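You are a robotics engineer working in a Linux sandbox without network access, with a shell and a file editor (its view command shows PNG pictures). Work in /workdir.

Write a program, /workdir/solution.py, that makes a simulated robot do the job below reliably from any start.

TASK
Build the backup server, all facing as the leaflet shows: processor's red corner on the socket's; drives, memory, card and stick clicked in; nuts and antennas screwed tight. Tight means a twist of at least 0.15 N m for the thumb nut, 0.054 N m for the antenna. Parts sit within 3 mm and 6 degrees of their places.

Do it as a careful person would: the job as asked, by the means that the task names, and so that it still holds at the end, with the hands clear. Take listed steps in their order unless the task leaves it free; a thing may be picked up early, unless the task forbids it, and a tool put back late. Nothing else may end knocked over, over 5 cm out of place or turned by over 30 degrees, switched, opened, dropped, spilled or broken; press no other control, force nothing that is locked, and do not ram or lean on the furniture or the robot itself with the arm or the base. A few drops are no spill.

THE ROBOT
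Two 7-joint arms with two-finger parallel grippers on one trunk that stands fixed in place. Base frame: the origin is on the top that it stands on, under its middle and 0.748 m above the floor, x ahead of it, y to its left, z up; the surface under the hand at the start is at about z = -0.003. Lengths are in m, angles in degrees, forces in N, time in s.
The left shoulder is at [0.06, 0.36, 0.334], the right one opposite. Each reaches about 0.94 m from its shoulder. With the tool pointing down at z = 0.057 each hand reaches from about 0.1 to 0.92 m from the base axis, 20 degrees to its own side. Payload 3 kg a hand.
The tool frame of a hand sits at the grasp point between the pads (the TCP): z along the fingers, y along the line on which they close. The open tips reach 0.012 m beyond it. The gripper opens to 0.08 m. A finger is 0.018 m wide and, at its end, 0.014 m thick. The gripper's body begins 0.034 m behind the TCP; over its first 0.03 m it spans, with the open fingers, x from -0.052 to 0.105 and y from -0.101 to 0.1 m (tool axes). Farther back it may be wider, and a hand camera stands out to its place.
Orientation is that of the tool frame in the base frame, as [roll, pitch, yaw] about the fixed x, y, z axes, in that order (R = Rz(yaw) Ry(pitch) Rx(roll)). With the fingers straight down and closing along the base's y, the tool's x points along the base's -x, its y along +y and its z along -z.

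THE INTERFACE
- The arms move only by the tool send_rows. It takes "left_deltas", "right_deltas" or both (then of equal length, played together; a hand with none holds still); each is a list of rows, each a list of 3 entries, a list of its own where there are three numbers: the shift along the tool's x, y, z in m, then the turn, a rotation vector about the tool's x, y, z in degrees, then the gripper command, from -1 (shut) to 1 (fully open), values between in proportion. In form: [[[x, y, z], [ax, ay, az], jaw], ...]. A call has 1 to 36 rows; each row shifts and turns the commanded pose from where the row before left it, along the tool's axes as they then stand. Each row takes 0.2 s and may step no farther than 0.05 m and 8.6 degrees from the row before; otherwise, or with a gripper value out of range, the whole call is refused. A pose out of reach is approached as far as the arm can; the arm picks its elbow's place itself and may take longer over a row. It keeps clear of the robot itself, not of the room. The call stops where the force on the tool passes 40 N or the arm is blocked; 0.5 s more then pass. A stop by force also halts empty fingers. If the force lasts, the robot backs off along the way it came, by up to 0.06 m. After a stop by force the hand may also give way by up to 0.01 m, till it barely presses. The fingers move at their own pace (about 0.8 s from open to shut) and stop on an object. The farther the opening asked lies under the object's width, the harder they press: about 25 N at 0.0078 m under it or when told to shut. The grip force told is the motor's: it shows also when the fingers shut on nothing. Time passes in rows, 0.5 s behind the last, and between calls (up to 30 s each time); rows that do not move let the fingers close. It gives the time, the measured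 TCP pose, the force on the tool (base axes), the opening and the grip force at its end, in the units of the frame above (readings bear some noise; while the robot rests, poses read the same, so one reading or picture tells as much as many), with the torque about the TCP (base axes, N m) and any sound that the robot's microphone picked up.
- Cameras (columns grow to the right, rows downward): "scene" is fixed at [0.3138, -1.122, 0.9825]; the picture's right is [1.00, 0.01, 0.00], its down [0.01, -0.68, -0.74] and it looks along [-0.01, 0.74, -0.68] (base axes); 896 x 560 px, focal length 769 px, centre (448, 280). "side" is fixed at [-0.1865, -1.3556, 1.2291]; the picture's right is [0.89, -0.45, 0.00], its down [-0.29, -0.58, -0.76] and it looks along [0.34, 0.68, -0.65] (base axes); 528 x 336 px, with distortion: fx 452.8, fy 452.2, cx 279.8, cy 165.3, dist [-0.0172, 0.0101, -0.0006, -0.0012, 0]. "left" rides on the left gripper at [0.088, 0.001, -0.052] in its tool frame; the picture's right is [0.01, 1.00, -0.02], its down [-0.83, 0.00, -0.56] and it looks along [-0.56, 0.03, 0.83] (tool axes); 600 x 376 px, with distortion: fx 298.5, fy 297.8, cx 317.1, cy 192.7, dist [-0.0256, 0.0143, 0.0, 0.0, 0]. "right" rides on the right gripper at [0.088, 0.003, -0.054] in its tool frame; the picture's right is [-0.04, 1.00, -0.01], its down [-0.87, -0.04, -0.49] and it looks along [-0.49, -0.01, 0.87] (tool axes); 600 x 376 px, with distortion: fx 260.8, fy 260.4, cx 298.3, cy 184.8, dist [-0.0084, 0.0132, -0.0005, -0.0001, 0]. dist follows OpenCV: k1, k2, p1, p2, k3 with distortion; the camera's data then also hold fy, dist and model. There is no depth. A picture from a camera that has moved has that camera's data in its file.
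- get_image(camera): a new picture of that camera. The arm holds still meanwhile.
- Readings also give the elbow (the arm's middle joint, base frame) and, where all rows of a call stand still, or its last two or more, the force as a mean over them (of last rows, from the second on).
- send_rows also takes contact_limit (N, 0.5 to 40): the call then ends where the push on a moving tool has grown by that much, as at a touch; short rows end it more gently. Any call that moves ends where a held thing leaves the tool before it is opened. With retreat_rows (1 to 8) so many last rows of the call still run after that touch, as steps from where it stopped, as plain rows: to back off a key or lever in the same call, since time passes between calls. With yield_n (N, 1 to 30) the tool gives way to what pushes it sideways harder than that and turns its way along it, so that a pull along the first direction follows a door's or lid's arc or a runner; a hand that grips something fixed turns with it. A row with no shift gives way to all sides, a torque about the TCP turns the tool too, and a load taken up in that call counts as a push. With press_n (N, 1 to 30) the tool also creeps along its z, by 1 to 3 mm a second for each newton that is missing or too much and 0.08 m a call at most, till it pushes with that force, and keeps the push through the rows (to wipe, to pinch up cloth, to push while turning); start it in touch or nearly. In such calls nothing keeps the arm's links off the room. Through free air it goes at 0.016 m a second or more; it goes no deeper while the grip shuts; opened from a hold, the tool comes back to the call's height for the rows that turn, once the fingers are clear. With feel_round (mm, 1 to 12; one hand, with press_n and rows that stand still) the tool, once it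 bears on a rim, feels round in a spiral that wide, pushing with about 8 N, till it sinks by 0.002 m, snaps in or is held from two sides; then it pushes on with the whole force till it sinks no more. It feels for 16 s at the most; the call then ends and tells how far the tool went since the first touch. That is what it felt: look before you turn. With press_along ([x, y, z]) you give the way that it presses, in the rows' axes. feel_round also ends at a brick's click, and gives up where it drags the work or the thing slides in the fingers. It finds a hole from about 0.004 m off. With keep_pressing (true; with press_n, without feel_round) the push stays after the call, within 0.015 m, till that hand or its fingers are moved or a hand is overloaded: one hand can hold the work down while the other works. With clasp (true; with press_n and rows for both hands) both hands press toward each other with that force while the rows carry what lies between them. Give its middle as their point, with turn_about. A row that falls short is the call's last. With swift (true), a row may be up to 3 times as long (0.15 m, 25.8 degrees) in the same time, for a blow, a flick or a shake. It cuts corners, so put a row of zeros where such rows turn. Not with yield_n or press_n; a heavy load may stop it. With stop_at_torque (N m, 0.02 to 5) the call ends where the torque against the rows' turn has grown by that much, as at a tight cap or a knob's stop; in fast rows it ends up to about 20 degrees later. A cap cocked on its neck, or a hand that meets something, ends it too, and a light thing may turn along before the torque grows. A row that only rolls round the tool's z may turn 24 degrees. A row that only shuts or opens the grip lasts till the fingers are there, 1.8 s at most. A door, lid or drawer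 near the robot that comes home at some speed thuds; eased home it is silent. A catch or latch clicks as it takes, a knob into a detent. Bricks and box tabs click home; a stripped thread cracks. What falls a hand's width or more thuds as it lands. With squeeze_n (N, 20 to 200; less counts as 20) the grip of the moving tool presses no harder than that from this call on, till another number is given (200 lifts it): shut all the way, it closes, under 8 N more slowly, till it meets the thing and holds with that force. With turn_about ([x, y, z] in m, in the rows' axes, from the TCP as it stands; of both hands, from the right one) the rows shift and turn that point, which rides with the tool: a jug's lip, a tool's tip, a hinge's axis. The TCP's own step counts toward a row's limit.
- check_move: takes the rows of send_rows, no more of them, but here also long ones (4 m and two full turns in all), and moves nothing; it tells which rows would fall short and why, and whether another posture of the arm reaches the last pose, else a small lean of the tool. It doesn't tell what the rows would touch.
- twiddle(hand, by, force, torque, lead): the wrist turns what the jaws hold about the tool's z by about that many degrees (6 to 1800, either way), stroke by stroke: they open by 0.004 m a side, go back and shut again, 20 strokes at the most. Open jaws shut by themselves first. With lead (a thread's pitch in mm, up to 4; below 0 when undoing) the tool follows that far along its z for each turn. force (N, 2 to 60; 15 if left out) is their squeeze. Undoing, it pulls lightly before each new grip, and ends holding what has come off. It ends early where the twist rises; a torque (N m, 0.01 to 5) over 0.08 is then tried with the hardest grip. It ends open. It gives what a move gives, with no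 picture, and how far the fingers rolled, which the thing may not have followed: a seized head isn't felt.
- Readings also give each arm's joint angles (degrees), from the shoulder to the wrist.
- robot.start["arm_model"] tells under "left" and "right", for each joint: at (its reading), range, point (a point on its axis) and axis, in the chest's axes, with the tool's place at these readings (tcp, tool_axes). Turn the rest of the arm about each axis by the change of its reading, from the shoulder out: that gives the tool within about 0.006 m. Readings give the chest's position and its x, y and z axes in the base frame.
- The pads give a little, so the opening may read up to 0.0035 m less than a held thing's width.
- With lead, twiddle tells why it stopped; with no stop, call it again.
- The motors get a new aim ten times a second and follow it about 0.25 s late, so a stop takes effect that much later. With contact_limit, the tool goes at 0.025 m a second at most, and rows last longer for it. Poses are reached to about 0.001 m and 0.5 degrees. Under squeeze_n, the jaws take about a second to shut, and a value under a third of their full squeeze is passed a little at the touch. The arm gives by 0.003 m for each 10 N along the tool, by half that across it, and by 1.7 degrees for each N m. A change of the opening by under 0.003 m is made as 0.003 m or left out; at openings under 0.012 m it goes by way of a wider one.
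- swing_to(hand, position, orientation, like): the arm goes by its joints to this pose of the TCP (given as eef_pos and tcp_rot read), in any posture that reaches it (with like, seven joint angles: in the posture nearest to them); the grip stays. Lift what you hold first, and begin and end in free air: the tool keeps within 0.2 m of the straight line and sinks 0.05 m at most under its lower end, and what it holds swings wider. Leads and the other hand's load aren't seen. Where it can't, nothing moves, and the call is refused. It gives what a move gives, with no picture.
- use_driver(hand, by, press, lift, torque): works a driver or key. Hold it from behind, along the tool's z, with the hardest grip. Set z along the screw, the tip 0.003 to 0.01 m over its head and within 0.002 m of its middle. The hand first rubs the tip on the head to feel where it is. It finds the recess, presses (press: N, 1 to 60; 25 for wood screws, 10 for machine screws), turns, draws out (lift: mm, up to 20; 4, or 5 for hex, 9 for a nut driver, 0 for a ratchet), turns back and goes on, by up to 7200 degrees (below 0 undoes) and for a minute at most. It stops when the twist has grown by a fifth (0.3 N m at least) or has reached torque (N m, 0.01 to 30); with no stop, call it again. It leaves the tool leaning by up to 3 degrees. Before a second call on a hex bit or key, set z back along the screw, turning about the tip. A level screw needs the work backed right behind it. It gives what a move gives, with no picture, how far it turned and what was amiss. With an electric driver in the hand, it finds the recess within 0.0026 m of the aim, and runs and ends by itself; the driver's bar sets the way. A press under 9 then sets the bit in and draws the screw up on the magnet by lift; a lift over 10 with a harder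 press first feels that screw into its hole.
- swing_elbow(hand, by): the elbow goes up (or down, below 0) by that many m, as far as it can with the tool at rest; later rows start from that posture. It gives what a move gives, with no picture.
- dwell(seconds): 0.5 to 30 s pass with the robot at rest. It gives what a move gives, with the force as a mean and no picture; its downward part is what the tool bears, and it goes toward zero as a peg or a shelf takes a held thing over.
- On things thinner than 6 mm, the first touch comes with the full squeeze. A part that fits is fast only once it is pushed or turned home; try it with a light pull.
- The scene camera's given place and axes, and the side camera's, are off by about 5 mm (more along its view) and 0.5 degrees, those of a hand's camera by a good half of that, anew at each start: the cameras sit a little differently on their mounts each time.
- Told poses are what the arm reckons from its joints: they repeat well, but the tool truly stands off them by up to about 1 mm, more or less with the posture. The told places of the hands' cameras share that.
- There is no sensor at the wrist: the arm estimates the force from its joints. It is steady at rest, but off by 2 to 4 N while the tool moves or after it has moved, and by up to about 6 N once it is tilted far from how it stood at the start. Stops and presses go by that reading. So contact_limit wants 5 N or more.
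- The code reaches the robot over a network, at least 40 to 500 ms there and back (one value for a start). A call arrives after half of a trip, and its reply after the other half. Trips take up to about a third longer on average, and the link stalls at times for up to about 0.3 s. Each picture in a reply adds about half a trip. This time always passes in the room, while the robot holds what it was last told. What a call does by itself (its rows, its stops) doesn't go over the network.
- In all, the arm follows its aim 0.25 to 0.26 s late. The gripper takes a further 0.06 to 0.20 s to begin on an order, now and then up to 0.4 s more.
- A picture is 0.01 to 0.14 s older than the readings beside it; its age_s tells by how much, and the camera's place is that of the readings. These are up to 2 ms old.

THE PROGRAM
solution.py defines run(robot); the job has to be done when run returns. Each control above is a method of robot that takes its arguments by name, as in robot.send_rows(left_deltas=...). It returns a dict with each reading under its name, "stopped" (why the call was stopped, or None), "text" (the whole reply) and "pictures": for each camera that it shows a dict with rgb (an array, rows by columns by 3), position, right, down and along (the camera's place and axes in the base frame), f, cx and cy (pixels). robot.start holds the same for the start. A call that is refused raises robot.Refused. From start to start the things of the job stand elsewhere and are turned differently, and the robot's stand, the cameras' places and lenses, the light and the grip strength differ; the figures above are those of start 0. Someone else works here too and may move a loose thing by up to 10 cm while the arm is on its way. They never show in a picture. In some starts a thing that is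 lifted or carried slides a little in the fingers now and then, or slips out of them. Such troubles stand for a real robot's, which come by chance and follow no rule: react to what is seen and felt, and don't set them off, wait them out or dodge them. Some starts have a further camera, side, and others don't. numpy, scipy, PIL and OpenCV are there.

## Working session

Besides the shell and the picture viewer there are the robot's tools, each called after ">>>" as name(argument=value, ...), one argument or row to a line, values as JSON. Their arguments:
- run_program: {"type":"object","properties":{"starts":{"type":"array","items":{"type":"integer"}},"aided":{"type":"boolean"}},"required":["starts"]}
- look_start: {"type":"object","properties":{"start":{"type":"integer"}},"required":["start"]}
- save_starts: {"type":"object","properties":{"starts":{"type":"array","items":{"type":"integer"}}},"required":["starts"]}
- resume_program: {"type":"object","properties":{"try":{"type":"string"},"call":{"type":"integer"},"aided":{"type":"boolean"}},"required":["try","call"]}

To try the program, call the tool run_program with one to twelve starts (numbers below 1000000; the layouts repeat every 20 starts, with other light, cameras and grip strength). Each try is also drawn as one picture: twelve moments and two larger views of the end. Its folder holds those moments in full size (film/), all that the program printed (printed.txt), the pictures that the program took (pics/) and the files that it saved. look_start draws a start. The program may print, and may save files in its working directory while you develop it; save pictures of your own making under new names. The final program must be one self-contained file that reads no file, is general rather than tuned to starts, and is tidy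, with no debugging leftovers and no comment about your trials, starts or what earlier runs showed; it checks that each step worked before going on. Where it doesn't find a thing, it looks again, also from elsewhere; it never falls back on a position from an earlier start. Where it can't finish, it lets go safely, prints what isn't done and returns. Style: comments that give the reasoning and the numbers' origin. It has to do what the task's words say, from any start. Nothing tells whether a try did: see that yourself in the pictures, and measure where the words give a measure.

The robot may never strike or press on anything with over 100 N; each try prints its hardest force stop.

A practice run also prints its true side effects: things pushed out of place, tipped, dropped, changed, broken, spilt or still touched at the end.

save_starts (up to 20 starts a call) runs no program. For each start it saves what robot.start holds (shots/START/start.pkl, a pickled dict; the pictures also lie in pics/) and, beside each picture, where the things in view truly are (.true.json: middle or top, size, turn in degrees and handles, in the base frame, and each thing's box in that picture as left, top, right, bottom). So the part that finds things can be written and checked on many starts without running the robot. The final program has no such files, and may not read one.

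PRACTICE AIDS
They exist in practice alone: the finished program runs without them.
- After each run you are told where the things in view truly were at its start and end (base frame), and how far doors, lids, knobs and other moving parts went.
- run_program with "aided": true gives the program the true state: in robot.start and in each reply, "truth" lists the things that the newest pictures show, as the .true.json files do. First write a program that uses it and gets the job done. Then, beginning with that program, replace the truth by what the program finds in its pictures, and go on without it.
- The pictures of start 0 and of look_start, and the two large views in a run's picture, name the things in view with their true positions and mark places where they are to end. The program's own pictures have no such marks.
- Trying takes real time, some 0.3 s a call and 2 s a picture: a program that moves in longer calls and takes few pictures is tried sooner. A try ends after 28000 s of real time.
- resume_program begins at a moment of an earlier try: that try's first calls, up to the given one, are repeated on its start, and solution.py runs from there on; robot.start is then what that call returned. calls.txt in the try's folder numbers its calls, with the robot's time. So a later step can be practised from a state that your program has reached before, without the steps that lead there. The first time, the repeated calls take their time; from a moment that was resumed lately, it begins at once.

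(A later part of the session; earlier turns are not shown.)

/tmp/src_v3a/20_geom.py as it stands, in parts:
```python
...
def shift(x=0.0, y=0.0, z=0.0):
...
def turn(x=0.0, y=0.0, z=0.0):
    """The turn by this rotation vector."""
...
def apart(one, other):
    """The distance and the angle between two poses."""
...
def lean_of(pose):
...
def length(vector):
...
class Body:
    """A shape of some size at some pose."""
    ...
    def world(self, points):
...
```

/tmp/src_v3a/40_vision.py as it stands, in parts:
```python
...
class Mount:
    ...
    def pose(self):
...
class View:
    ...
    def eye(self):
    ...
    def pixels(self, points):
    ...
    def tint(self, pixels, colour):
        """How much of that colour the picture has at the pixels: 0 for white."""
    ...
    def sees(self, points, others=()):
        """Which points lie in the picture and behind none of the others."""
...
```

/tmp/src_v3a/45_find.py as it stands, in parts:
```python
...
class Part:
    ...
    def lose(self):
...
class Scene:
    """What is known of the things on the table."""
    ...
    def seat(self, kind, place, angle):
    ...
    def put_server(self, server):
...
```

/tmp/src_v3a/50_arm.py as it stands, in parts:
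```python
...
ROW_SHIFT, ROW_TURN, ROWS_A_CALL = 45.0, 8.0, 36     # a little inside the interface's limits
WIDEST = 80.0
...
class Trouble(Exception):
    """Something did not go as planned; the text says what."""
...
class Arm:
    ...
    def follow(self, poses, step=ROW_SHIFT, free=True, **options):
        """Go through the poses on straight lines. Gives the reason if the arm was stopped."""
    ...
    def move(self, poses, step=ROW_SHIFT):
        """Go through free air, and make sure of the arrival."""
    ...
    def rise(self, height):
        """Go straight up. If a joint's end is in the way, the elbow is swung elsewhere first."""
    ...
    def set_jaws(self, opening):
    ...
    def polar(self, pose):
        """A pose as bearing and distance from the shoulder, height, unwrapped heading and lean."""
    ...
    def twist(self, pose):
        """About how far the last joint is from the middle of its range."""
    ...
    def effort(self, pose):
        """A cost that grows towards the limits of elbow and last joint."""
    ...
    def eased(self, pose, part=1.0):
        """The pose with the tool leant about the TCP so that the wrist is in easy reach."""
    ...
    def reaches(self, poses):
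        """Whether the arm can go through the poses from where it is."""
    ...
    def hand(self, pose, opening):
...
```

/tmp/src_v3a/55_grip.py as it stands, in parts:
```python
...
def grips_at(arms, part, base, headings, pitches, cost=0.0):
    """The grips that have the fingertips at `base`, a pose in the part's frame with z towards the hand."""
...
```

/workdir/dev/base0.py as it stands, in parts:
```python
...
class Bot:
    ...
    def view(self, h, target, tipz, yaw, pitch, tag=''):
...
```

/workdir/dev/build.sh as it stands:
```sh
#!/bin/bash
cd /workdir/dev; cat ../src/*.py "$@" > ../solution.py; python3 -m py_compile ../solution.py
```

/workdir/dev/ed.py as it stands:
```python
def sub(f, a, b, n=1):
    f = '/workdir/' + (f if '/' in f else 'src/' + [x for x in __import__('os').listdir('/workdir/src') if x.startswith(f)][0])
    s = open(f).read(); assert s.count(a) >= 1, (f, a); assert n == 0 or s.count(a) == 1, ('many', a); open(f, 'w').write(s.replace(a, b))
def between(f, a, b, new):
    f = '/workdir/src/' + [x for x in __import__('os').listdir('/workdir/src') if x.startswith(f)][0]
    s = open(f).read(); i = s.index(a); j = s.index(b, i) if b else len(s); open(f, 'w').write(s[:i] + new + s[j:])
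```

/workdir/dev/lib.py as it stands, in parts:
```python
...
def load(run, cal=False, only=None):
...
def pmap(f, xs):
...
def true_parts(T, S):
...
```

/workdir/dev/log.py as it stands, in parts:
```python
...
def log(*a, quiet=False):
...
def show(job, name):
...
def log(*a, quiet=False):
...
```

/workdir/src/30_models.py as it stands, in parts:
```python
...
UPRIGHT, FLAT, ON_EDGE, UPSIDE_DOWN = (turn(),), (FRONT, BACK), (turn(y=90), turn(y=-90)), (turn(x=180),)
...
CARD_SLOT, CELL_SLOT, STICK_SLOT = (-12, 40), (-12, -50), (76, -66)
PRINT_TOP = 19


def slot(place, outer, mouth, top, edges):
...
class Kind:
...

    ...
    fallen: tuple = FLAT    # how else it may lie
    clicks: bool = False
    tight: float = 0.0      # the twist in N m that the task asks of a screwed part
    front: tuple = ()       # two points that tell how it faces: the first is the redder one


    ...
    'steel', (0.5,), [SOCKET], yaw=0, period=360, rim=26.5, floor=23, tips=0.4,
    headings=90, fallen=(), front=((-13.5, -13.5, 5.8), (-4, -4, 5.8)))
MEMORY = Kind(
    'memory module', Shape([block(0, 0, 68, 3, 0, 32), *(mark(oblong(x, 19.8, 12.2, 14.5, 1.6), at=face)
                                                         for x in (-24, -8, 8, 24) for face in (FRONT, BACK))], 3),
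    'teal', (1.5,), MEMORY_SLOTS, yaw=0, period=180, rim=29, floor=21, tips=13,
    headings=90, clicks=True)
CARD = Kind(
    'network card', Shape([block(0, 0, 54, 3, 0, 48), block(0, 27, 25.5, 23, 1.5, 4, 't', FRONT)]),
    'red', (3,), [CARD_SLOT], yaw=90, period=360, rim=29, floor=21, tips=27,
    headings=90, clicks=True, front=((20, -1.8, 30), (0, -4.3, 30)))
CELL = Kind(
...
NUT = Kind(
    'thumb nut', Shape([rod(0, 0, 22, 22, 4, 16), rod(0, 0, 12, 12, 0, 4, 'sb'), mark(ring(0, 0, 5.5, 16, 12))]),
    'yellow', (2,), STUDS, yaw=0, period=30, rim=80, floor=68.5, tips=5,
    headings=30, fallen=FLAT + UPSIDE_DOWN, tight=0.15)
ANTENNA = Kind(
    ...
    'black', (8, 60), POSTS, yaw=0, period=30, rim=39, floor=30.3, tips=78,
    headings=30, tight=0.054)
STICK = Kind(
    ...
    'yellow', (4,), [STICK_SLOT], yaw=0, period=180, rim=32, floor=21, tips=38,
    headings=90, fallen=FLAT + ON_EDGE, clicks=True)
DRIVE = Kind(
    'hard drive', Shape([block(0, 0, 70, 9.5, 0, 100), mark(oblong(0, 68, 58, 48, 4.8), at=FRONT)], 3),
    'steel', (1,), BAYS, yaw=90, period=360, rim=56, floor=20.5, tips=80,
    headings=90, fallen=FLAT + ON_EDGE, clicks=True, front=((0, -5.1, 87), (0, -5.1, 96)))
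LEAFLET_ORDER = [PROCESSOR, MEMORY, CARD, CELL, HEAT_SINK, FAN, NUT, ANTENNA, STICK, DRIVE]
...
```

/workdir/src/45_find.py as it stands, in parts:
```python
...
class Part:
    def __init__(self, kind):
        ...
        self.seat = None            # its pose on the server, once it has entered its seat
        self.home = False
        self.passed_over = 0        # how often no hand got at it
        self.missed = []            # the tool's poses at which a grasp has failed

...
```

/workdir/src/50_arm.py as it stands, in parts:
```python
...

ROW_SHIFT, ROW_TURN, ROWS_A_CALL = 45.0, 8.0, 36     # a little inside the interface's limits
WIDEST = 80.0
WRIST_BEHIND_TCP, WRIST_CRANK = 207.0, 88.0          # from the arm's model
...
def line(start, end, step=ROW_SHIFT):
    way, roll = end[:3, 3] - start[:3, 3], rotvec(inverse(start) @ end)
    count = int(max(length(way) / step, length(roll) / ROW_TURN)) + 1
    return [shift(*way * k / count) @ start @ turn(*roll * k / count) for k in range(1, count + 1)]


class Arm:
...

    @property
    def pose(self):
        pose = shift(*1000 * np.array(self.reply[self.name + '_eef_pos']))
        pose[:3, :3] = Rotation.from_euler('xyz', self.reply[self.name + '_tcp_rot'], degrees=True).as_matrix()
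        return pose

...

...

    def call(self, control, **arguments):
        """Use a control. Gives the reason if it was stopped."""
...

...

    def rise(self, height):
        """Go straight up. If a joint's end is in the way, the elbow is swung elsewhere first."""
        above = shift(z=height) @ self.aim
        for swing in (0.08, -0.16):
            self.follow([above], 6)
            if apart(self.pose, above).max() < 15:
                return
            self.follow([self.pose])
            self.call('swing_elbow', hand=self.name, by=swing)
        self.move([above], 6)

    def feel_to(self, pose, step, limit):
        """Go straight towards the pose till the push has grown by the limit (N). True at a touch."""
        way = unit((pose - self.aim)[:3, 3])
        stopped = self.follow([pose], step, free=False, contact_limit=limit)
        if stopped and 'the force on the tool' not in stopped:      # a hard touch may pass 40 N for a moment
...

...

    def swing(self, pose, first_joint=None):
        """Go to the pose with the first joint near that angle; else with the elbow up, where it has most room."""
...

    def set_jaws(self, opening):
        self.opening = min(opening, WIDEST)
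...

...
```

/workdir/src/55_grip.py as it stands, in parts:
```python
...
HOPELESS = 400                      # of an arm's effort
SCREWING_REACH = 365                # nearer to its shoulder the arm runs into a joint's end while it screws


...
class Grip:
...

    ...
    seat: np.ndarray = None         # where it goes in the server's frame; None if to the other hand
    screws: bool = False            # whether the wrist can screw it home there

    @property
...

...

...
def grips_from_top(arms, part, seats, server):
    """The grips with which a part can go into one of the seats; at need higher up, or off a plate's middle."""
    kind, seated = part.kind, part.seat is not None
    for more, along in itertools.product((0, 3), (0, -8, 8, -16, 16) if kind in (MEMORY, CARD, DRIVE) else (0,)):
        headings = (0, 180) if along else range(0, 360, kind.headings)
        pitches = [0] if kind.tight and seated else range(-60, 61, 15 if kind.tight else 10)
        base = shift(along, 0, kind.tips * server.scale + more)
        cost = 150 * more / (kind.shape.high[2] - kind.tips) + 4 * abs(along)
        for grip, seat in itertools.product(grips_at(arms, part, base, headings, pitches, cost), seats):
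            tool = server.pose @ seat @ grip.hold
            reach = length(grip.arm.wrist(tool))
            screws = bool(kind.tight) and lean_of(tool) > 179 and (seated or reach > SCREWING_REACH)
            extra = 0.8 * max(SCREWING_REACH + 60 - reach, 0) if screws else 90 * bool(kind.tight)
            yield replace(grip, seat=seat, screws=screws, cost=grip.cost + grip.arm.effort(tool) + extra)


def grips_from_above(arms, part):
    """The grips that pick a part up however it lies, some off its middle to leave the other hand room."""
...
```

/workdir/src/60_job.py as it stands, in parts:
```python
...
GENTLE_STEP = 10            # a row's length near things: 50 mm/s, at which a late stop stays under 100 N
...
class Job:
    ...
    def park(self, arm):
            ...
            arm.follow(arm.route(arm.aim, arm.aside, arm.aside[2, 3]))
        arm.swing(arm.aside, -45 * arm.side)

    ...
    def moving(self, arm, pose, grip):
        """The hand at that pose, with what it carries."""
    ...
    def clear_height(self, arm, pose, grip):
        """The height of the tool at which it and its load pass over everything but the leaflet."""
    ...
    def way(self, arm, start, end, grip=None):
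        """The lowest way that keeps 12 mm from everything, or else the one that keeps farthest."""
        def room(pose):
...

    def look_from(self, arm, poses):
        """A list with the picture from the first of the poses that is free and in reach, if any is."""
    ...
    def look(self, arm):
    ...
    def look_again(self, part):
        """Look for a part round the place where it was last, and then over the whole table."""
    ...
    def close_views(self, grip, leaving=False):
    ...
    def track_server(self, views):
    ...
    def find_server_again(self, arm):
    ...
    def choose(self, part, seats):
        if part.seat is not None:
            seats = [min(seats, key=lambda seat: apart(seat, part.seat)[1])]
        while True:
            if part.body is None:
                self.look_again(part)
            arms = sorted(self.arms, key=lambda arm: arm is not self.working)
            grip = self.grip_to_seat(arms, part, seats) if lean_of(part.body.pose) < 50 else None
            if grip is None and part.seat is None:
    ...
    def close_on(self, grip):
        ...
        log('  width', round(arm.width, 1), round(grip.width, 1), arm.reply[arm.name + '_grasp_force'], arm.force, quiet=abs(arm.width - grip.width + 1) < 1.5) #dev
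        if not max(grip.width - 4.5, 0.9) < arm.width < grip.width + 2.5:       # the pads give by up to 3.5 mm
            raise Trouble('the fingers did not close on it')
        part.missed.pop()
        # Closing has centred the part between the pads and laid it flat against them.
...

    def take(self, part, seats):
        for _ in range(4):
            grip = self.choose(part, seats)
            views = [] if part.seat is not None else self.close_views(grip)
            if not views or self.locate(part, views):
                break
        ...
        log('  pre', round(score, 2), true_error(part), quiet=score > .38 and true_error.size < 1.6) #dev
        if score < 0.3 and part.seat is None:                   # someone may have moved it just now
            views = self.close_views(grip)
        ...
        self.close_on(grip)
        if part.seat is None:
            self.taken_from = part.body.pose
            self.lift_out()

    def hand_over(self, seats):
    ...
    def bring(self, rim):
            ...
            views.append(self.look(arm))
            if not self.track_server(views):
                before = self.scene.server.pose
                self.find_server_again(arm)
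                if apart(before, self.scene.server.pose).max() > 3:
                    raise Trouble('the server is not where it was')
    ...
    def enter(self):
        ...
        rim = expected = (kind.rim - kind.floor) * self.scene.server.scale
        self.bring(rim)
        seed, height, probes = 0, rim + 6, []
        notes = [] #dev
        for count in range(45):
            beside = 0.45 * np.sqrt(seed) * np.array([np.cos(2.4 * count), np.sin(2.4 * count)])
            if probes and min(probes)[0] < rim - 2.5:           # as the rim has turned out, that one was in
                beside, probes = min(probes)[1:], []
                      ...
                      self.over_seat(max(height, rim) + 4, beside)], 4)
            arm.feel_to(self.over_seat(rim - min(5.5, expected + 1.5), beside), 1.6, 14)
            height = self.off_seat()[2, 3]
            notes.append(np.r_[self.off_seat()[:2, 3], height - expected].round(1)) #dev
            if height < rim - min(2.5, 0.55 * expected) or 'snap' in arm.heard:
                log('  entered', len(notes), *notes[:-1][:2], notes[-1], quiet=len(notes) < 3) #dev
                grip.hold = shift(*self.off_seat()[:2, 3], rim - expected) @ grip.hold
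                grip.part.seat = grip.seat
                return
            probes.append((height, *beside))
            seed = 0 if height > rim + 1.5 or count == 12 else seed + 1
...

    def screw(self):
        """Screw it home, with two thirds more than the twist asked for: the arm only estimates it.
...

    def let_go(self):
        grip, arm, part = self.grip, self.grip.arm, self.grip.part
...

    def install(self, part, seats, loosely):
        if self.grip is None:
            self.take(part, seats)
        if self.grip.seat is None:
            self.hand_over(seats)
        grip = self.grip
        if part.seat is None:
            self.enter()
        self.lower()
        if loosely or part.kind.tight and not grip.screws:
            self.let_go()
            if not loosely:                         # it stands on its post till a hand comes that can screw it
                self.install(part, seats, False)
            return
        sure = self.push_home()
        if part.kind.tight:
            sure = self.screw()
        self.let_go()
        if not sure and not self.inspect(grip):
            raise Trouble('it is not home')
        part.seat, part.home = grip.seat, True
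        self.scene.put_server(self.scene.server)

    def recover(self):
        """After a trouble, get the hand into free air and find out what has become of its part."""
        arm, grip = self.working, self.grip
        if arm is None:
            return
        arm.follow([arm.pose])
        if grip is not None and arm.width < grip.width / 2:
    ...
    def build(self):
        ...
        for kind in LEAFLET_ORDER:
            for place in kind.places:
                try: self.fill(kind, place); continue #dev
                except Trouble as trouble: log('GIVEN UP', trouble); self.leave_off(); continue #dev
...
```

```bash
cd /workdir && sed -n 1,149p src/45_find.py | awk '/^def find_server/,/^def stands_free|^def resting/{if($0 ~ /^def /) print; next} {print}' | grep -v '^\s*$' | cut -c1-150
```

```text
# ---------------------------------------------------------------------------------------------
# Finding things
# ---------------------------------------------------------------------------------------------
WORK_AREA = (40, 680, -640, 640)        # x and y of the table in front of the robot
LIKELY, SURE = 0.32, 0.55               # shares of an outline: clutter bears out a quarter of any
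MAP_STEP = 2                            # about a pixel and a half in the survey
def level(area, z, step=MAP_STEP):
    x, y = np.meshgrid(np.arange(area[0], area[1] + 1, step), np.arange(area[2], area[3] + 1, step))
    return np.dstack([x, y, np.full(x.shape, float(z))])
def area_round(point, reach):
    return point[0] - reach, point[0] + reach, point[1] - reach, point[1] + reach
def read_map(values, area, points):
    return sample(values, (points[..., :2] - area[::2]) / MAP_STEP, cv2.INTER_LINEAR)
def turned_pattern(pattern, yaw):
    middle = (len(pattern) - 1) / 2
    return cv2.warpAffine(np.float32(pattern), cv2.getRotationMatrix2D((middle, middle), -yaw, 1), pattern.shape)
def overlay(views, grid, colour):
    """How much of the colour the pictures agree on at the grid's points, and where two or more see."""
    pixels = [view.pixels(grid) for view in views]
    valid = np.array([view.valid[view.index(at)] for view, at in zip(views, pixels)])
    tints = np.array([view.tint(at, colour) for view, at in zip(views, pixels)])
    count = np.float32(np.maximum(valid.sum(0), 1))
    mean = (valid * tints).sum(0) / count
    return mean - 0.7 * np.sqrt((valid * (tints - mean) ** 2).sum(0) / count), count > 1
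def find_server(views):
def find_leaflet(views, table):
def balance(server, views):
def find_ground(views, server):
def guesses(body, colour, depths, views, area, weight):
def resting(kind, scale, attitude, z):
    """A part in that attitude, lengthwise along x, with its middle over the origin and its lowest point at z."""
    long, wide, _ = np.ptp(apply(attitude, kind.shape.corners), axis=0)
    body = Body(kind.shape, turn(z=90 * (wide > long + 1)) @ attitude, scale)
    return body.at(shift(*-body.middle[:2], z - body.bottom) @ body.pose)
def stands_free(body, others, margin=-1):
    """Whether the body is neither in nor under another."""
    return not any(body.gap(other) < margin or other.hides(body.middle[None], 1e4 * UP)[0] for other in others)
def front_shown(kind, body, views, others):
    """How plainly the red corner, chip or label is where the body has it: 0.5 or more if so, else about 0."""
    points = body.world(kind.front)
    seen = [view.tint(view.pixels(points[None]), 'red')[0] @ [1, -1]
            for view in views if view.sees(points, [body, *others]).all()
            and (kind is PROCESSOR or unit(view.eye - points[0]) @ body.pose[:3, 1] < -0.2)]
    return np.median(seen) if seen else 0.22
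def faced(kind, body, views, others):
    """The body turned so that it faces as the pictures show it."""
    if not kind.front:
```

```bash
cd /workdir && awk '/^def guesses/,/^def resting/' src/45_find.py | grep -v '^\s*$' | cut -c1-150; awk '/def tint/,/^$/' src/40_vision.py; awk '/def sees/,/^$/' src/40_vision.py; sed -n 86,104p src/20_geom.py; grep -n "^def load" -A14 dev/lib.py | cut -c1-190
```

```text
def guesses(body, colour, depths, views, area, weight):
    """Likely places of the body (shifted level and turned about the vertical), with their contrast.
    A point on the body has its colour from all sides; a point in the air beside it only from some.
    So the pictures are laid over each other in planes some `depths` under its top, and these maps
    are searched for its cross-sections. They have to stand out to both sides, as no mere edge does.
    """
    top, reach = body.corners[:, 2].max(), length(body.corners[:, :2]).max()
    places, half = level(area, 0), MAP_STEP * int(reach / MAP_STEP + 6)
    yaws = np.arange(0, 180, np.degrees(1.5 * MAP_STEP / reach))
    match = np.zeros((len(yaws), 2, *places.shape[:2]), np.float32)
    for depth in depths:
        agreed, seen = overlay(views, level(area, top - depth), colour)
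        weight = weight * cv2.erode(np.uint8(seen), np.ones((7, 7)))
        around = level((-half, half) * 2, top - depth)
        outside = body.distance(around) / MAP_STEP
        inner, rim = ramp(outside, 0.5, -0.5), (outside > 1) & (outside < 4)
        for j, side in enumerate((rim & (around[..., 1] >= 0), rim & (around[..., 1] <= 0))):
            for i, yaw in enumerate(yaws):
                match[i, j] += cv2.filter2D(agreed, -1, turned_pattern(inner / inner.sum() - side / side.sum(), yaw))
    match = match.min(1) * np.float32(weight / len(depths))
    peaks, found = match.max(0), []
    for i, j in np.argwhere((peaks == cv2.dilate(peaks, np.ones((9, 9)))) & (peaks > 0.15)):
        pose = shift(*places[i, j]) @ turn(z=yaws[match[:, i, j].argmax()])
        on, off = (read_map(agreed, area, apply(pose, around[None, zone]))
                   for zone in (inner > 0.9 * inner.max(), (outside > 2.5) & (outside < 5.5)))
        contrast = min(peaks[i, j], on.mean() - np.percentile(off, 88))
        if contrast > 0.08:
            found.append((body.at(pose @ body.pose), contrast))
    return found
def resting(kind, scale, attitude, z):
    def tint(self, pixels, colour):
        """How much of that colour the picture has at the pixels: 0 for white."""
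        rgb = sample(self.rgb, pixels, cv2.INTER_LINEAR) + 8        # keeps the grain out of the dark
        return np.maximum(np.log(rgb / np.float32(self.mount.white + 8)) @ np.float32(COLOURS[colour]), -1)

    def sees(self, points, others=()):
        """Which points lie in the picture and behind none of the others."""
        seen = self.valid[self.index(self.pixels(points))]
        for body in (*self.load, *others):
            if seen.any():
                seen[seen] = ~body.hides(points[seen], self.eye)
        return seen

        self.edges = edges
        self.normal = at[:3, 2]
        self.round = len(upper) > 8
        if lower is not None:
            self.sides = unit(np.cross(np.roll(self.lower, -1, 0) - self.lower, self.upper - self.lower))

    def lines(self):
        """Each edge as (start, end, normal of one face, of the other, whether it is a crease)."""
        count = len(self.upper)
        for i in range(count):
            j = (i + 1) % count
            side = self.normal if self.lower is None else self.sides[i]
            if 't' in self.edges:
                yield self.upper[i], self.upper[j], self.normal, side, True
            if self.lower is not None and 'b' in self.edges:
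                yield self.lower[i], self.lower[j], -self.normal, side, True
            if self.lower is not None and 's' in self.edges:
                yield self.lower[i], self.upper[i], self.sides[i - 1], side, not self.round

18:def load(run, cal=False, only=None):
19-    mounts = {'left': Mount(), 'right': Mount()}; views = []; truth = {}
20-    if cal:
21-        P, S, M = pickle.load(open(run + '/cal.pk', 'rb'))[:3]; load.server = Body(SERVER, P, S)
22-        for h in M: mounts[h].error = M[h]
23-    for n, (name, kw, rep) in enumerate(records(run)):
24-        if not isinstance(rep, dict): continue
25-        if 'left_eef_pos' in rep: st = rep
26-        for t in rep.get('truth') or []:
27-            if 'centre' in t and not any(k[0] == t['name'] and length(np.subtract(k[1], t['centre'])) < .004 for k in truth): truth[t['name'], tuple(t['centre'])] = t
28-        for h, p in rep['pictures'].items():
29-            if h in mounts and 'file' in p and (only is None or n in only or len(mounts[h].readings) < 12):
30-                T = shift(*np.array(st[h + '_eef_pos']) * 1000); T[:3, :3] = Rotation.from_euler('xyz', st[h + '_tcp_rot'], degrees=True).as_matrix()
31-                v = View({**p, 'rgb': cv2.imread(p['file'])[:, :, ::-1]}, mounts[h], T, st[h + '_gripper_width'] * 1000); v.hand = h; v.file = p['file']; v.truth = rep.get('truth'); v.sta
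32-    return [v for v in views if only is None or v.n in only], mounts, list(truth.values())
```

```bash
cd /workdir && cat > v/t.py <<'E'
exec(open('/workdir/dev/ed.py').read())
sub('45','''def front_shown(''','''def colour_shown(kind, body, views, others):
    """How much of its colour the pictures show where the body is: 0.5 or more if it is there."""
    points = body.middle + 0.7 * (body.world(body.shape.frame) - body.middle)
    seen = [tint for view in views for tint in view.tint(view.pixels(points[None]), kind.colour)[0, view.sees(points, others)]]
    return np.percentile(seen, 60) if seen else 0.5


def front_shown(''')
E
python3 v/t.py; cat > v/t.py <<'E'
exec(open('/workdir/dev/lib.py').read())
def one(s):
    run='/workdir/runs/020_start%d'%s
    views,mounts,T=load(run,cal=True); B=load.server; out={}
    for v in views[30:]:
        t=[x for x in v.truth or [] if x['name']=='backup server']
        if not t or length(np.array(t[0]['centre'][:2])*1e3-B.pose[:2,3])>1.6 or v.eye[2]>290: continue
        sc=Scene([]); sc.server=B
        parts=true_parts(v.truth,B.scale)
        for k in LEAFLET_ORDER:
            for pl in k.places:
                b=Body(k.shape,B.pose@sc.seat(k,pl,0),B.scale)
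                if length(b.middle-v.eye)>230: continue
                others=[B]+[o for kk,o in parts if not(kk is k and length(o.middle-b.middle)<6)]
                pts=b.middle+0.7*(b.world(b.shape.frame)-b.middle)
                if v.sees(pts,others).mean()<0.4: continue
                out.setdefault((k.name,len(others)==len(parts)),[]).append(colour_shown(k,b,[v],others))
    return out
R=pmap(one,(45,46,48,51,56,59))
for k in LEAFLET_ORDER:
    print(k.name,k.colour,*[(p,len(x),np.percentile(x,[3,20,50,80,97]).round(2)) for p in (True,False) for x in [sum([r.get((k.name,p),[]) for r in R],[])] if x])
E
python3 v/t.py | sed 's/array//g'
```

```text
processor steel (True, 60, ([-0.53, -0.23, -0.12, -0.05,  0.11])) (False, 32, ([-0.99, -0.77, -0.49, -0.44, -0.31]))
memory module teal (True, 130, ([0.24, 0.52, 0.73, 0.94, 1.2 ])) (False, 121, ([-0.28, -0.05,  0.07,  0.46,  0.82]))
network card red (True, 36, ([0.78, 1.  , 1.23, 1.52, 1.71])) (False, 65, ([-0.71, -0.51, -0.26, -0.07,  0.22]))
coin cell steel (True, 35, ([-0.64, -0.43, -0.29, -0.1 ,  0.1 ])) (False, 65, ([-0.63, -0.51, -0.46, -0.31, -0.19]))
heat sink steel (True, 9, ([-0.58, -0.49, -0.11, -0.07, -0.02])) (False, 81, ([-0.62, -0.49, -0.3 , -0.15, -0.01]))
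cooling fan black (True, 20, ([0.88, 0.97, 1.12, 1.18, 1.24])) (False, 106, ([-0.04,  0.21,  0.7 ,  0.97,  1.23]))
thumb nut yellow (True, 4, ([0.89, 1.15, 1.47, 1.64, 1.7 ])) (False, 231, ([-0.03,  0.08,  0.22,  0.33,  0.59]))
antenna black (True, 8, ([1.35, 1.42, 1.44, 1.48, 1.54])) (False, 58, ([0.06, 0.13, 0.76, 1.15, 1.39]))
boot stick yellow (True, 5, ([0.54, 1.46, 1.8 , 1.98, 2.35])) (False, 27, ([0.01, 0.1 , 0.24, 0.34, 0.58]))
hard drive steel (True, 7, ([-1.  , -1.  , -0.71, -0.21,  0.05])) (False, 88, ([-0.62, -0.51, -0.34, -0.2 , -0.04]))
```

```bash
cd /workdir && cat > v/t.py <<'E'
exec(open('/workdir/dev/ed.py').read())
between('45','def colour_shown(','def front_shown(','')
sub('45','''        self.home = False
''','''        self.home = False
        self.turned = 0             # how far it has been screwed on
''')
# kinds
sub('30','''    clicks: bool = False
''','''    mouth: float = 4.5      # how far under the rim it sinks without force, at least
    clicks: bool = False
    thread: float = 0.0     # the degrees by which a screwed part runs down freely, at least
''')
sub('30',"headings=90, fallen=(), front=","headings=90, fallen=(), mouth=3.2, front=")
sub('30',"    headings=90, clicks=True)","    headings=90, mouth=2.3, clicks=True)")
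sub('30',"headings=90, clicks=True, front=((20","headings=90, mouth=2.3, clicks=True, front=((20")
sub('30',"UPSIDE_DOWN, tight=0.15","UPSIDE_DOWN, thread=2100, tight=0.15")
sub('30',"headings=30, tight=0.054","headings=30, thread=760, tight=0.054")
sub('30',"fallen=FLAT + ON_EDGE, clicks=True)","fallen=FLAT + ON_EDGE, mouth=3.8, clicks=True)")
sub('30',"PRINT_TOP = 19\n","PRINT_TOP = 19\nPITCH = 0.8                         # of an M5 thread\n")
# arm
sub('50',"ROW_SHIFT, ROW_TURN, ROWS_A_CALL = 45.0, 8.0, 36     # a little inside the interface's limits\nWIDEST = 80.0",
 "ROW_SHIFT, ROW_TURN, ROW_ROLL = 45.0, 8.0, 23.0      # a little inside the interface's limits\nROWS_A_CALL, WIDEST = 36, 80.0")
sub('50',"length(roll) / ROW_TURN)) + 1","length(roll) / (ROW_TURN if length(roll[:2]) > 1e-6 else ROW_ROLL))) + 1")
sub('50','''    def call(self, control''','''    @property
    def joints(self):
        return self.reply[self.name + '_joint angles']

    def call(self, control''')
between('50','    def rise(self','    def feel_to','''    def rise(self, height):
        """Go straight up; by the joints, if the arm is in its own way."""
        above = shift(z=height) @ self.aim
        self.follow([above], 6)
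        if apart(self.pose, above).max() > 15:
            self.swing(self.eased(above), self.joints)

    def roll(self, angle, lead=0.0):
        """Turn about the tool's z, and follow a thread of that lead."""
        stopped = self.follow([self.aim @ shift(z=lead * part / 360) @ turn(z=part) for part in (angle / 2, angle)],
                              free=False)
        if stopped:
            raise Trouble(stopped)

''')
between('50','    def swing(self','    def set_jaws','''    def posture(self, pose, shoulder=None):
        """Joint angles to aim at: the elbow up, where it has most room, or else the shoulder at that bearing."""
        bearing = float(np.degrees(self.polar(pose)[0]))
        shoulder = bearing if shoulder is None else shoulder
        return [-self.side * shoulder, -20, -self.side * (bearing - shoulder), 140, 0, 60, 0]

    def swing(self, pose, like=None):
        angles = Rotation.from_matrix(pose[:3, :3]).as_euler('xyz', degrees=True)
        self.call('swing_to', hand=self.name, position=(pose[:3, 3] / 1000).tolist(), orientation=angles.tolist(),
                  like=list(like or self.posture(pose)))

''')
# grips
sub('55',"SCREWING_REACH = 365                # nearer to its shoulder the arm runs into a joint's end while it screws\n","")
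sub('55',"    screws: bool = False            # whether the wrist can screw it home there\n","")
between('55','    kind, seated = part.kind','def grips_from_above','''    kind, seated = part.kind, part.seat is not None
    plate = kind in (MEMORY, CARD, DRIVE)
    for more, along in itertools.product((0, 3, 7)[:2 + plate], (0, -8, 8, -16, 16) if plate else (0,)):
        headings = (0, 180) if along else range(0, 360, kind.headings)
        pitches = [0] if kind.tight and seated else range(-60, 61, 15 if kind.tight else 10 if along else 5)
        base = shift(along, 0, kind.tips * server.scale + more)
        cost = 150 * more / (kind.shape.high[2] - kind.tips) + 4 * abs(along)
        for grip, seat in itertools.product(grips_at(arms, part, base, headings, pitches, cost), seats):
            tool = server.pose @ seat @ grip.hold
            regrip = bool(kind.tight) and lean_of(tool) < 179       # the wrist screws only about its own axis
            yield replace(grip, seat=seat, cost=grip.cost + grip.arm.effort(tool) + 90 * regrip)


''')
# job
sub('60',"arm.swing(arm.aside, -45 * arm.side)","arm.swing(arm.aside, arm.posture(arm.aside, -45 * arm.side))")
sub('60','''    def look_from(self''','''    def untwist(self):
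        """Near its shoulder an arm works itself into twisted postures, from which it would not get far."""
        arm = self.working
        if abs(arm.joints[2]) > 50 or abs(arm.joints[4]) > 70:
            log('  untwist', np.round(arm.joints), quiet=True) #dev
            height = self.clear_height(arm, arm.aim, self.grip) + 50        # a swing may sink that far
            above = arm.eased(shift(z=max(height - arm.aim[2, 3], 0)) @ arm.aim)
            if self.scene.room(self.moving(arm, above, self.grip), self.grip and self.grip.part) > 50:
                arm.follow(self.way(arm, arm.aim, above, self.grip), 3 * GENTLE_STEP)
                arm.swing(above)

    def look_from(self''')
sub('60','''    def take(self, part, seats):
        for _ in range(4):
            grip = self.choose(part, seats)
            views = [] if part.seat is not None else self.close_views(grip)
''','''    def take_in_seat(self, part, seats):
        grip = self.choose(part, [min(seats, key=lambda seat: apart(seat, part.seat)[1])])
        self.approach(grip)
        if not self.track_server([grip.arm.look()]):
            self.find_server_again(grip.arm)
        self.approach(grip)
        self.close_on(grip)

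    def take(self, part, seats):
        for _ in range(4):
            grip = self.choose(part, seats)
            views = self.close_views(grip)
''')
sub('60','''        if part.seat is not None:
            seats = [min(seats, key=lambda seat: apart(seat, part.seat)[1])]
        while True:
''','''        while True:
''')
sub('60','''                self.look_again(part)
            arms = sorted''','''                self.look_again(part)
            self.untwist()
            arms = sorted''')
sub('60',"        if score < 0.3 and part.seat is None:                   # someone","        if score < 0.3:                                         # someone")
sub('60','''        if part.seat is None:
            self.taken_from = part.body.pose
            self.lift_out()
''','''        self.taken_from = part.body.pose
        self.lift_out()
''')
sub('60','''            raise Trouble('the fingers did not close on it')
''','''            if part.seat is not None:
                part.lose()
            raise Trouble('the fingers did not close on it')
''')
sub('60','''        self.bring(rim)
        seed, height, probes = 0, rim + 6, []
''','''        self.bring(rim)
        seed, height, probes, depth = 0, rim + 6, [], 0.55 * kind.mouth
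''')
sub('60',"if probes and min(probes)[0] < rim - 2.5:           # as","if probes and min(probes)[0] < rim - depth:         # as")
sub('60',"rim - min(5.5, expected + 1.5), beside), 1.6, 14)","rim - min(kind.mouth + 0.8, 4.5), beside), 1.6, 14)")
sub('60',"rim - min(2.5, 0.55 * expected) or","rim - depth or")
sub('60',"                grip.part.seat = grip.seat\n                return\n","                grip.part.seat, grip.part.turned = grip.seat, 0\n                return\n")
between('60','    def screw(self)','    def let_go','''    def widest_stroke(self):
        """The pose from which the wrist has room for the widest stroke round the screwed part, and its angle."""
        arm, grip = self.grip.arm, self.grip
        now = arm.twist(arm.aim)
        for first, angle in [*((first, 180) for first in (90, 130, 50)),
                             *((first, 90) for first in (45, 90, 0, 135, -45)), (now + 20, 40)]:
            twists = np.r_[np.linspace(now, first, 12), np.linspace(first, first - angle, 12)]
            poses = [arm.aim @ turn(z=now - twist) for twist in twists]
            if all(self.scene.room(arm.hand(pose, grip.width + 9), grip.part) > 2 for pose in poses) and arm.reaches(poses):
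                break
        log('  stroke', round(first), angle, round(now), quiet=angle == 180) #dev
        return poses[11], angle

    def wind_back(self, start, opening):
        """Each stroke starts from the same place, or the light server would be walked over the table."""
        arm = self.grip.arm
        arm.set_jaws(opening)
        arm.roll(arm.twist(arm.aim) - arm.twist(start))
        arm.move([shift(z=(arm.aim - start)[2, 3] - min(self.off_seat()[2, 3] + 1, 0)) @ start])

    def run_down(self, start, angle):
        """Screw the part on till shortly before it bears."""
        arm, part = self.grip.arm, self.grip.part
        while part.turned + angle / 2 < part.kind.thread * part.body.scale:
            self.wind_back(start, self.grip.width + 9 if part.turned else 0)    # held till its thread has caught
            arm.set_jaws(0)
            if arm.width < self.grip.width / 2:
                raise Trouble('it has left its thread')
            arm.roll(angle, PITCH)
            part.turned += angle
        show(self, 'run down') #dev

    def tighten(self, start, angle):
        """Turn on till the twist has twice reached two thirds more than asked for: the arm only estimates it.

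        True if the part first ran on freely, as it does on a thread that has been met squarely.
        """
        arm, asked = self.grip.arm, self.grip.part.kind.tight
        torque, reached, rolled = asked * 5 / 3, 0, 0
        while rolled < 3000 and torque > 1.1 * asked:
            self.wind_back(start, self.grip.width + 9)
            stopped = arm.call('twiddle', hand=arm.name, by=min(angle, 120), force=60, lead=PITCH, torque=torque)
            show(self, 'twiddle') #dev
            if not stopped:
                reached, rolled = 0, rolled + min(angle, 120)
            elif 'torque asked for' in stopped:
                reached += 1
            elif 'slip' in stopped:                             # a weak grip does not get that far
                torque *= 0.9
            else:
                raise Trouble(stopped)
            if reached == 2:
                return rolled > 0
        raise Trouble('it did not come tight')

''')
sub('60','''        self.track_server(views)
        home, others''','''        if not self.track_server(views):
            self.find_server_again(grip.arm)
            views = self.close_views(grip)
        home, others''')
between('60','    def install(self','    def recover','''    def install(self, part, seats, loosely):
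        again = part.seat is not None
        if self.grip is None:
            (self.take_in_seat if again else self.take)(part, seats)
        if not again:
            self.untwist()
            if self.grip.seat is None:
                self.hand_over(seats)
            self.enter()
        grip, kind = self.grip, part.kind
        self.lower()
        if kind.tight and lean_of(grip.arm.aim) < 178.5:        # it waits on its post for an upright hand
            self.let_go()
            return self.install(part, seats, loosely)
        if kind.tight:
            self.push_home(again)
            stroke = self.widest_stroke()
            self.run_down(*stroke)
            sure = loosely or self.tighten(*stroke)
        else:
            sure = loosely or self.push_home(again)
        self.let_go()
        if not sure and not (self.inspect(grip) and (again or 'snap' in grip.arm.heard or not kind.clicks)):
            raise Trouble('it is not home')
        if not loosely:
            part.seat, part.home = grip.seat, True
            self.scene.put_server(self.scene.server)

''')
sub('60',"self.push_home(again)","self.push_home()",0)
sub('60','''            for place in kind.places:
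                try''','''            if kind is NUT:         # the fan overhangs the fins: one nut alone, once tight, would lever it up
                self.fill(kind, kind.places[-1], loosely=True)
            for place in kind.places:
                try''')
E
python3 v/t.py && sed -i 's/log(.  . + name, six(job.off_seat()), round(a.width, 1), \(.*\))$/log("  " + name, six(job.off_seat())[:3], \1, quiet=name == "twiddle" and not r["stopped"])/' dev/log.py && dev/build.sh rec.py log.py && cat dev/tr.py
```

```text
import sys,re,collections
for run in sys.argv[1:]:
    print('---',run); out=[]
    for l in open('/workdir/runs/%s/log.txt'%run):
        m=re.match(r'~?(\d+) +(==|TROUBLE|GIVEN UP|STOP|MOVED|SERVER AGAIN|pick|offered)(.*)',l)
        if not m: continue
        n,k,r=m.groups(); r=re.sub(r' +',' ',r).strip()
        if k=='==': cur=r.split(' [')[0].split(' None')[0]; t=r.split()[-1]; 
        elif k in('TROUBLE','GIVEN UP'):
            key=(cur,'GIVEN UP' if k[0]=='G' else r[:44])
            if out and out[-1][0]==key: out[-1][2]+=1
            else: out.append([key,n,1,t])
    for (c,r),n,cnt,t in out: print(n,t,c,'|',r,'x%d'%cnt if cnt>1 else '')
```

```bash
cd /workdir && cat > v/t.py <<'E'
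exec(open('/workdir/dev/ed.py').read())
sub('60',"max(grip.width - 4.5, 0.9) < arm.width < grip.width + 2.5:       #","max(grip.width - 5, 0.9) < arm.width < grip.width + 2.5:         #")
sub('60',"            if part.seat is not None:\n                part.lose()","            if part.seat is not None and arm.width < grip.width / 2:\n                part.lose()")
E
python3 v/t.py && dev/build.sh rec.py log.py; nproc
```

```text
2
```

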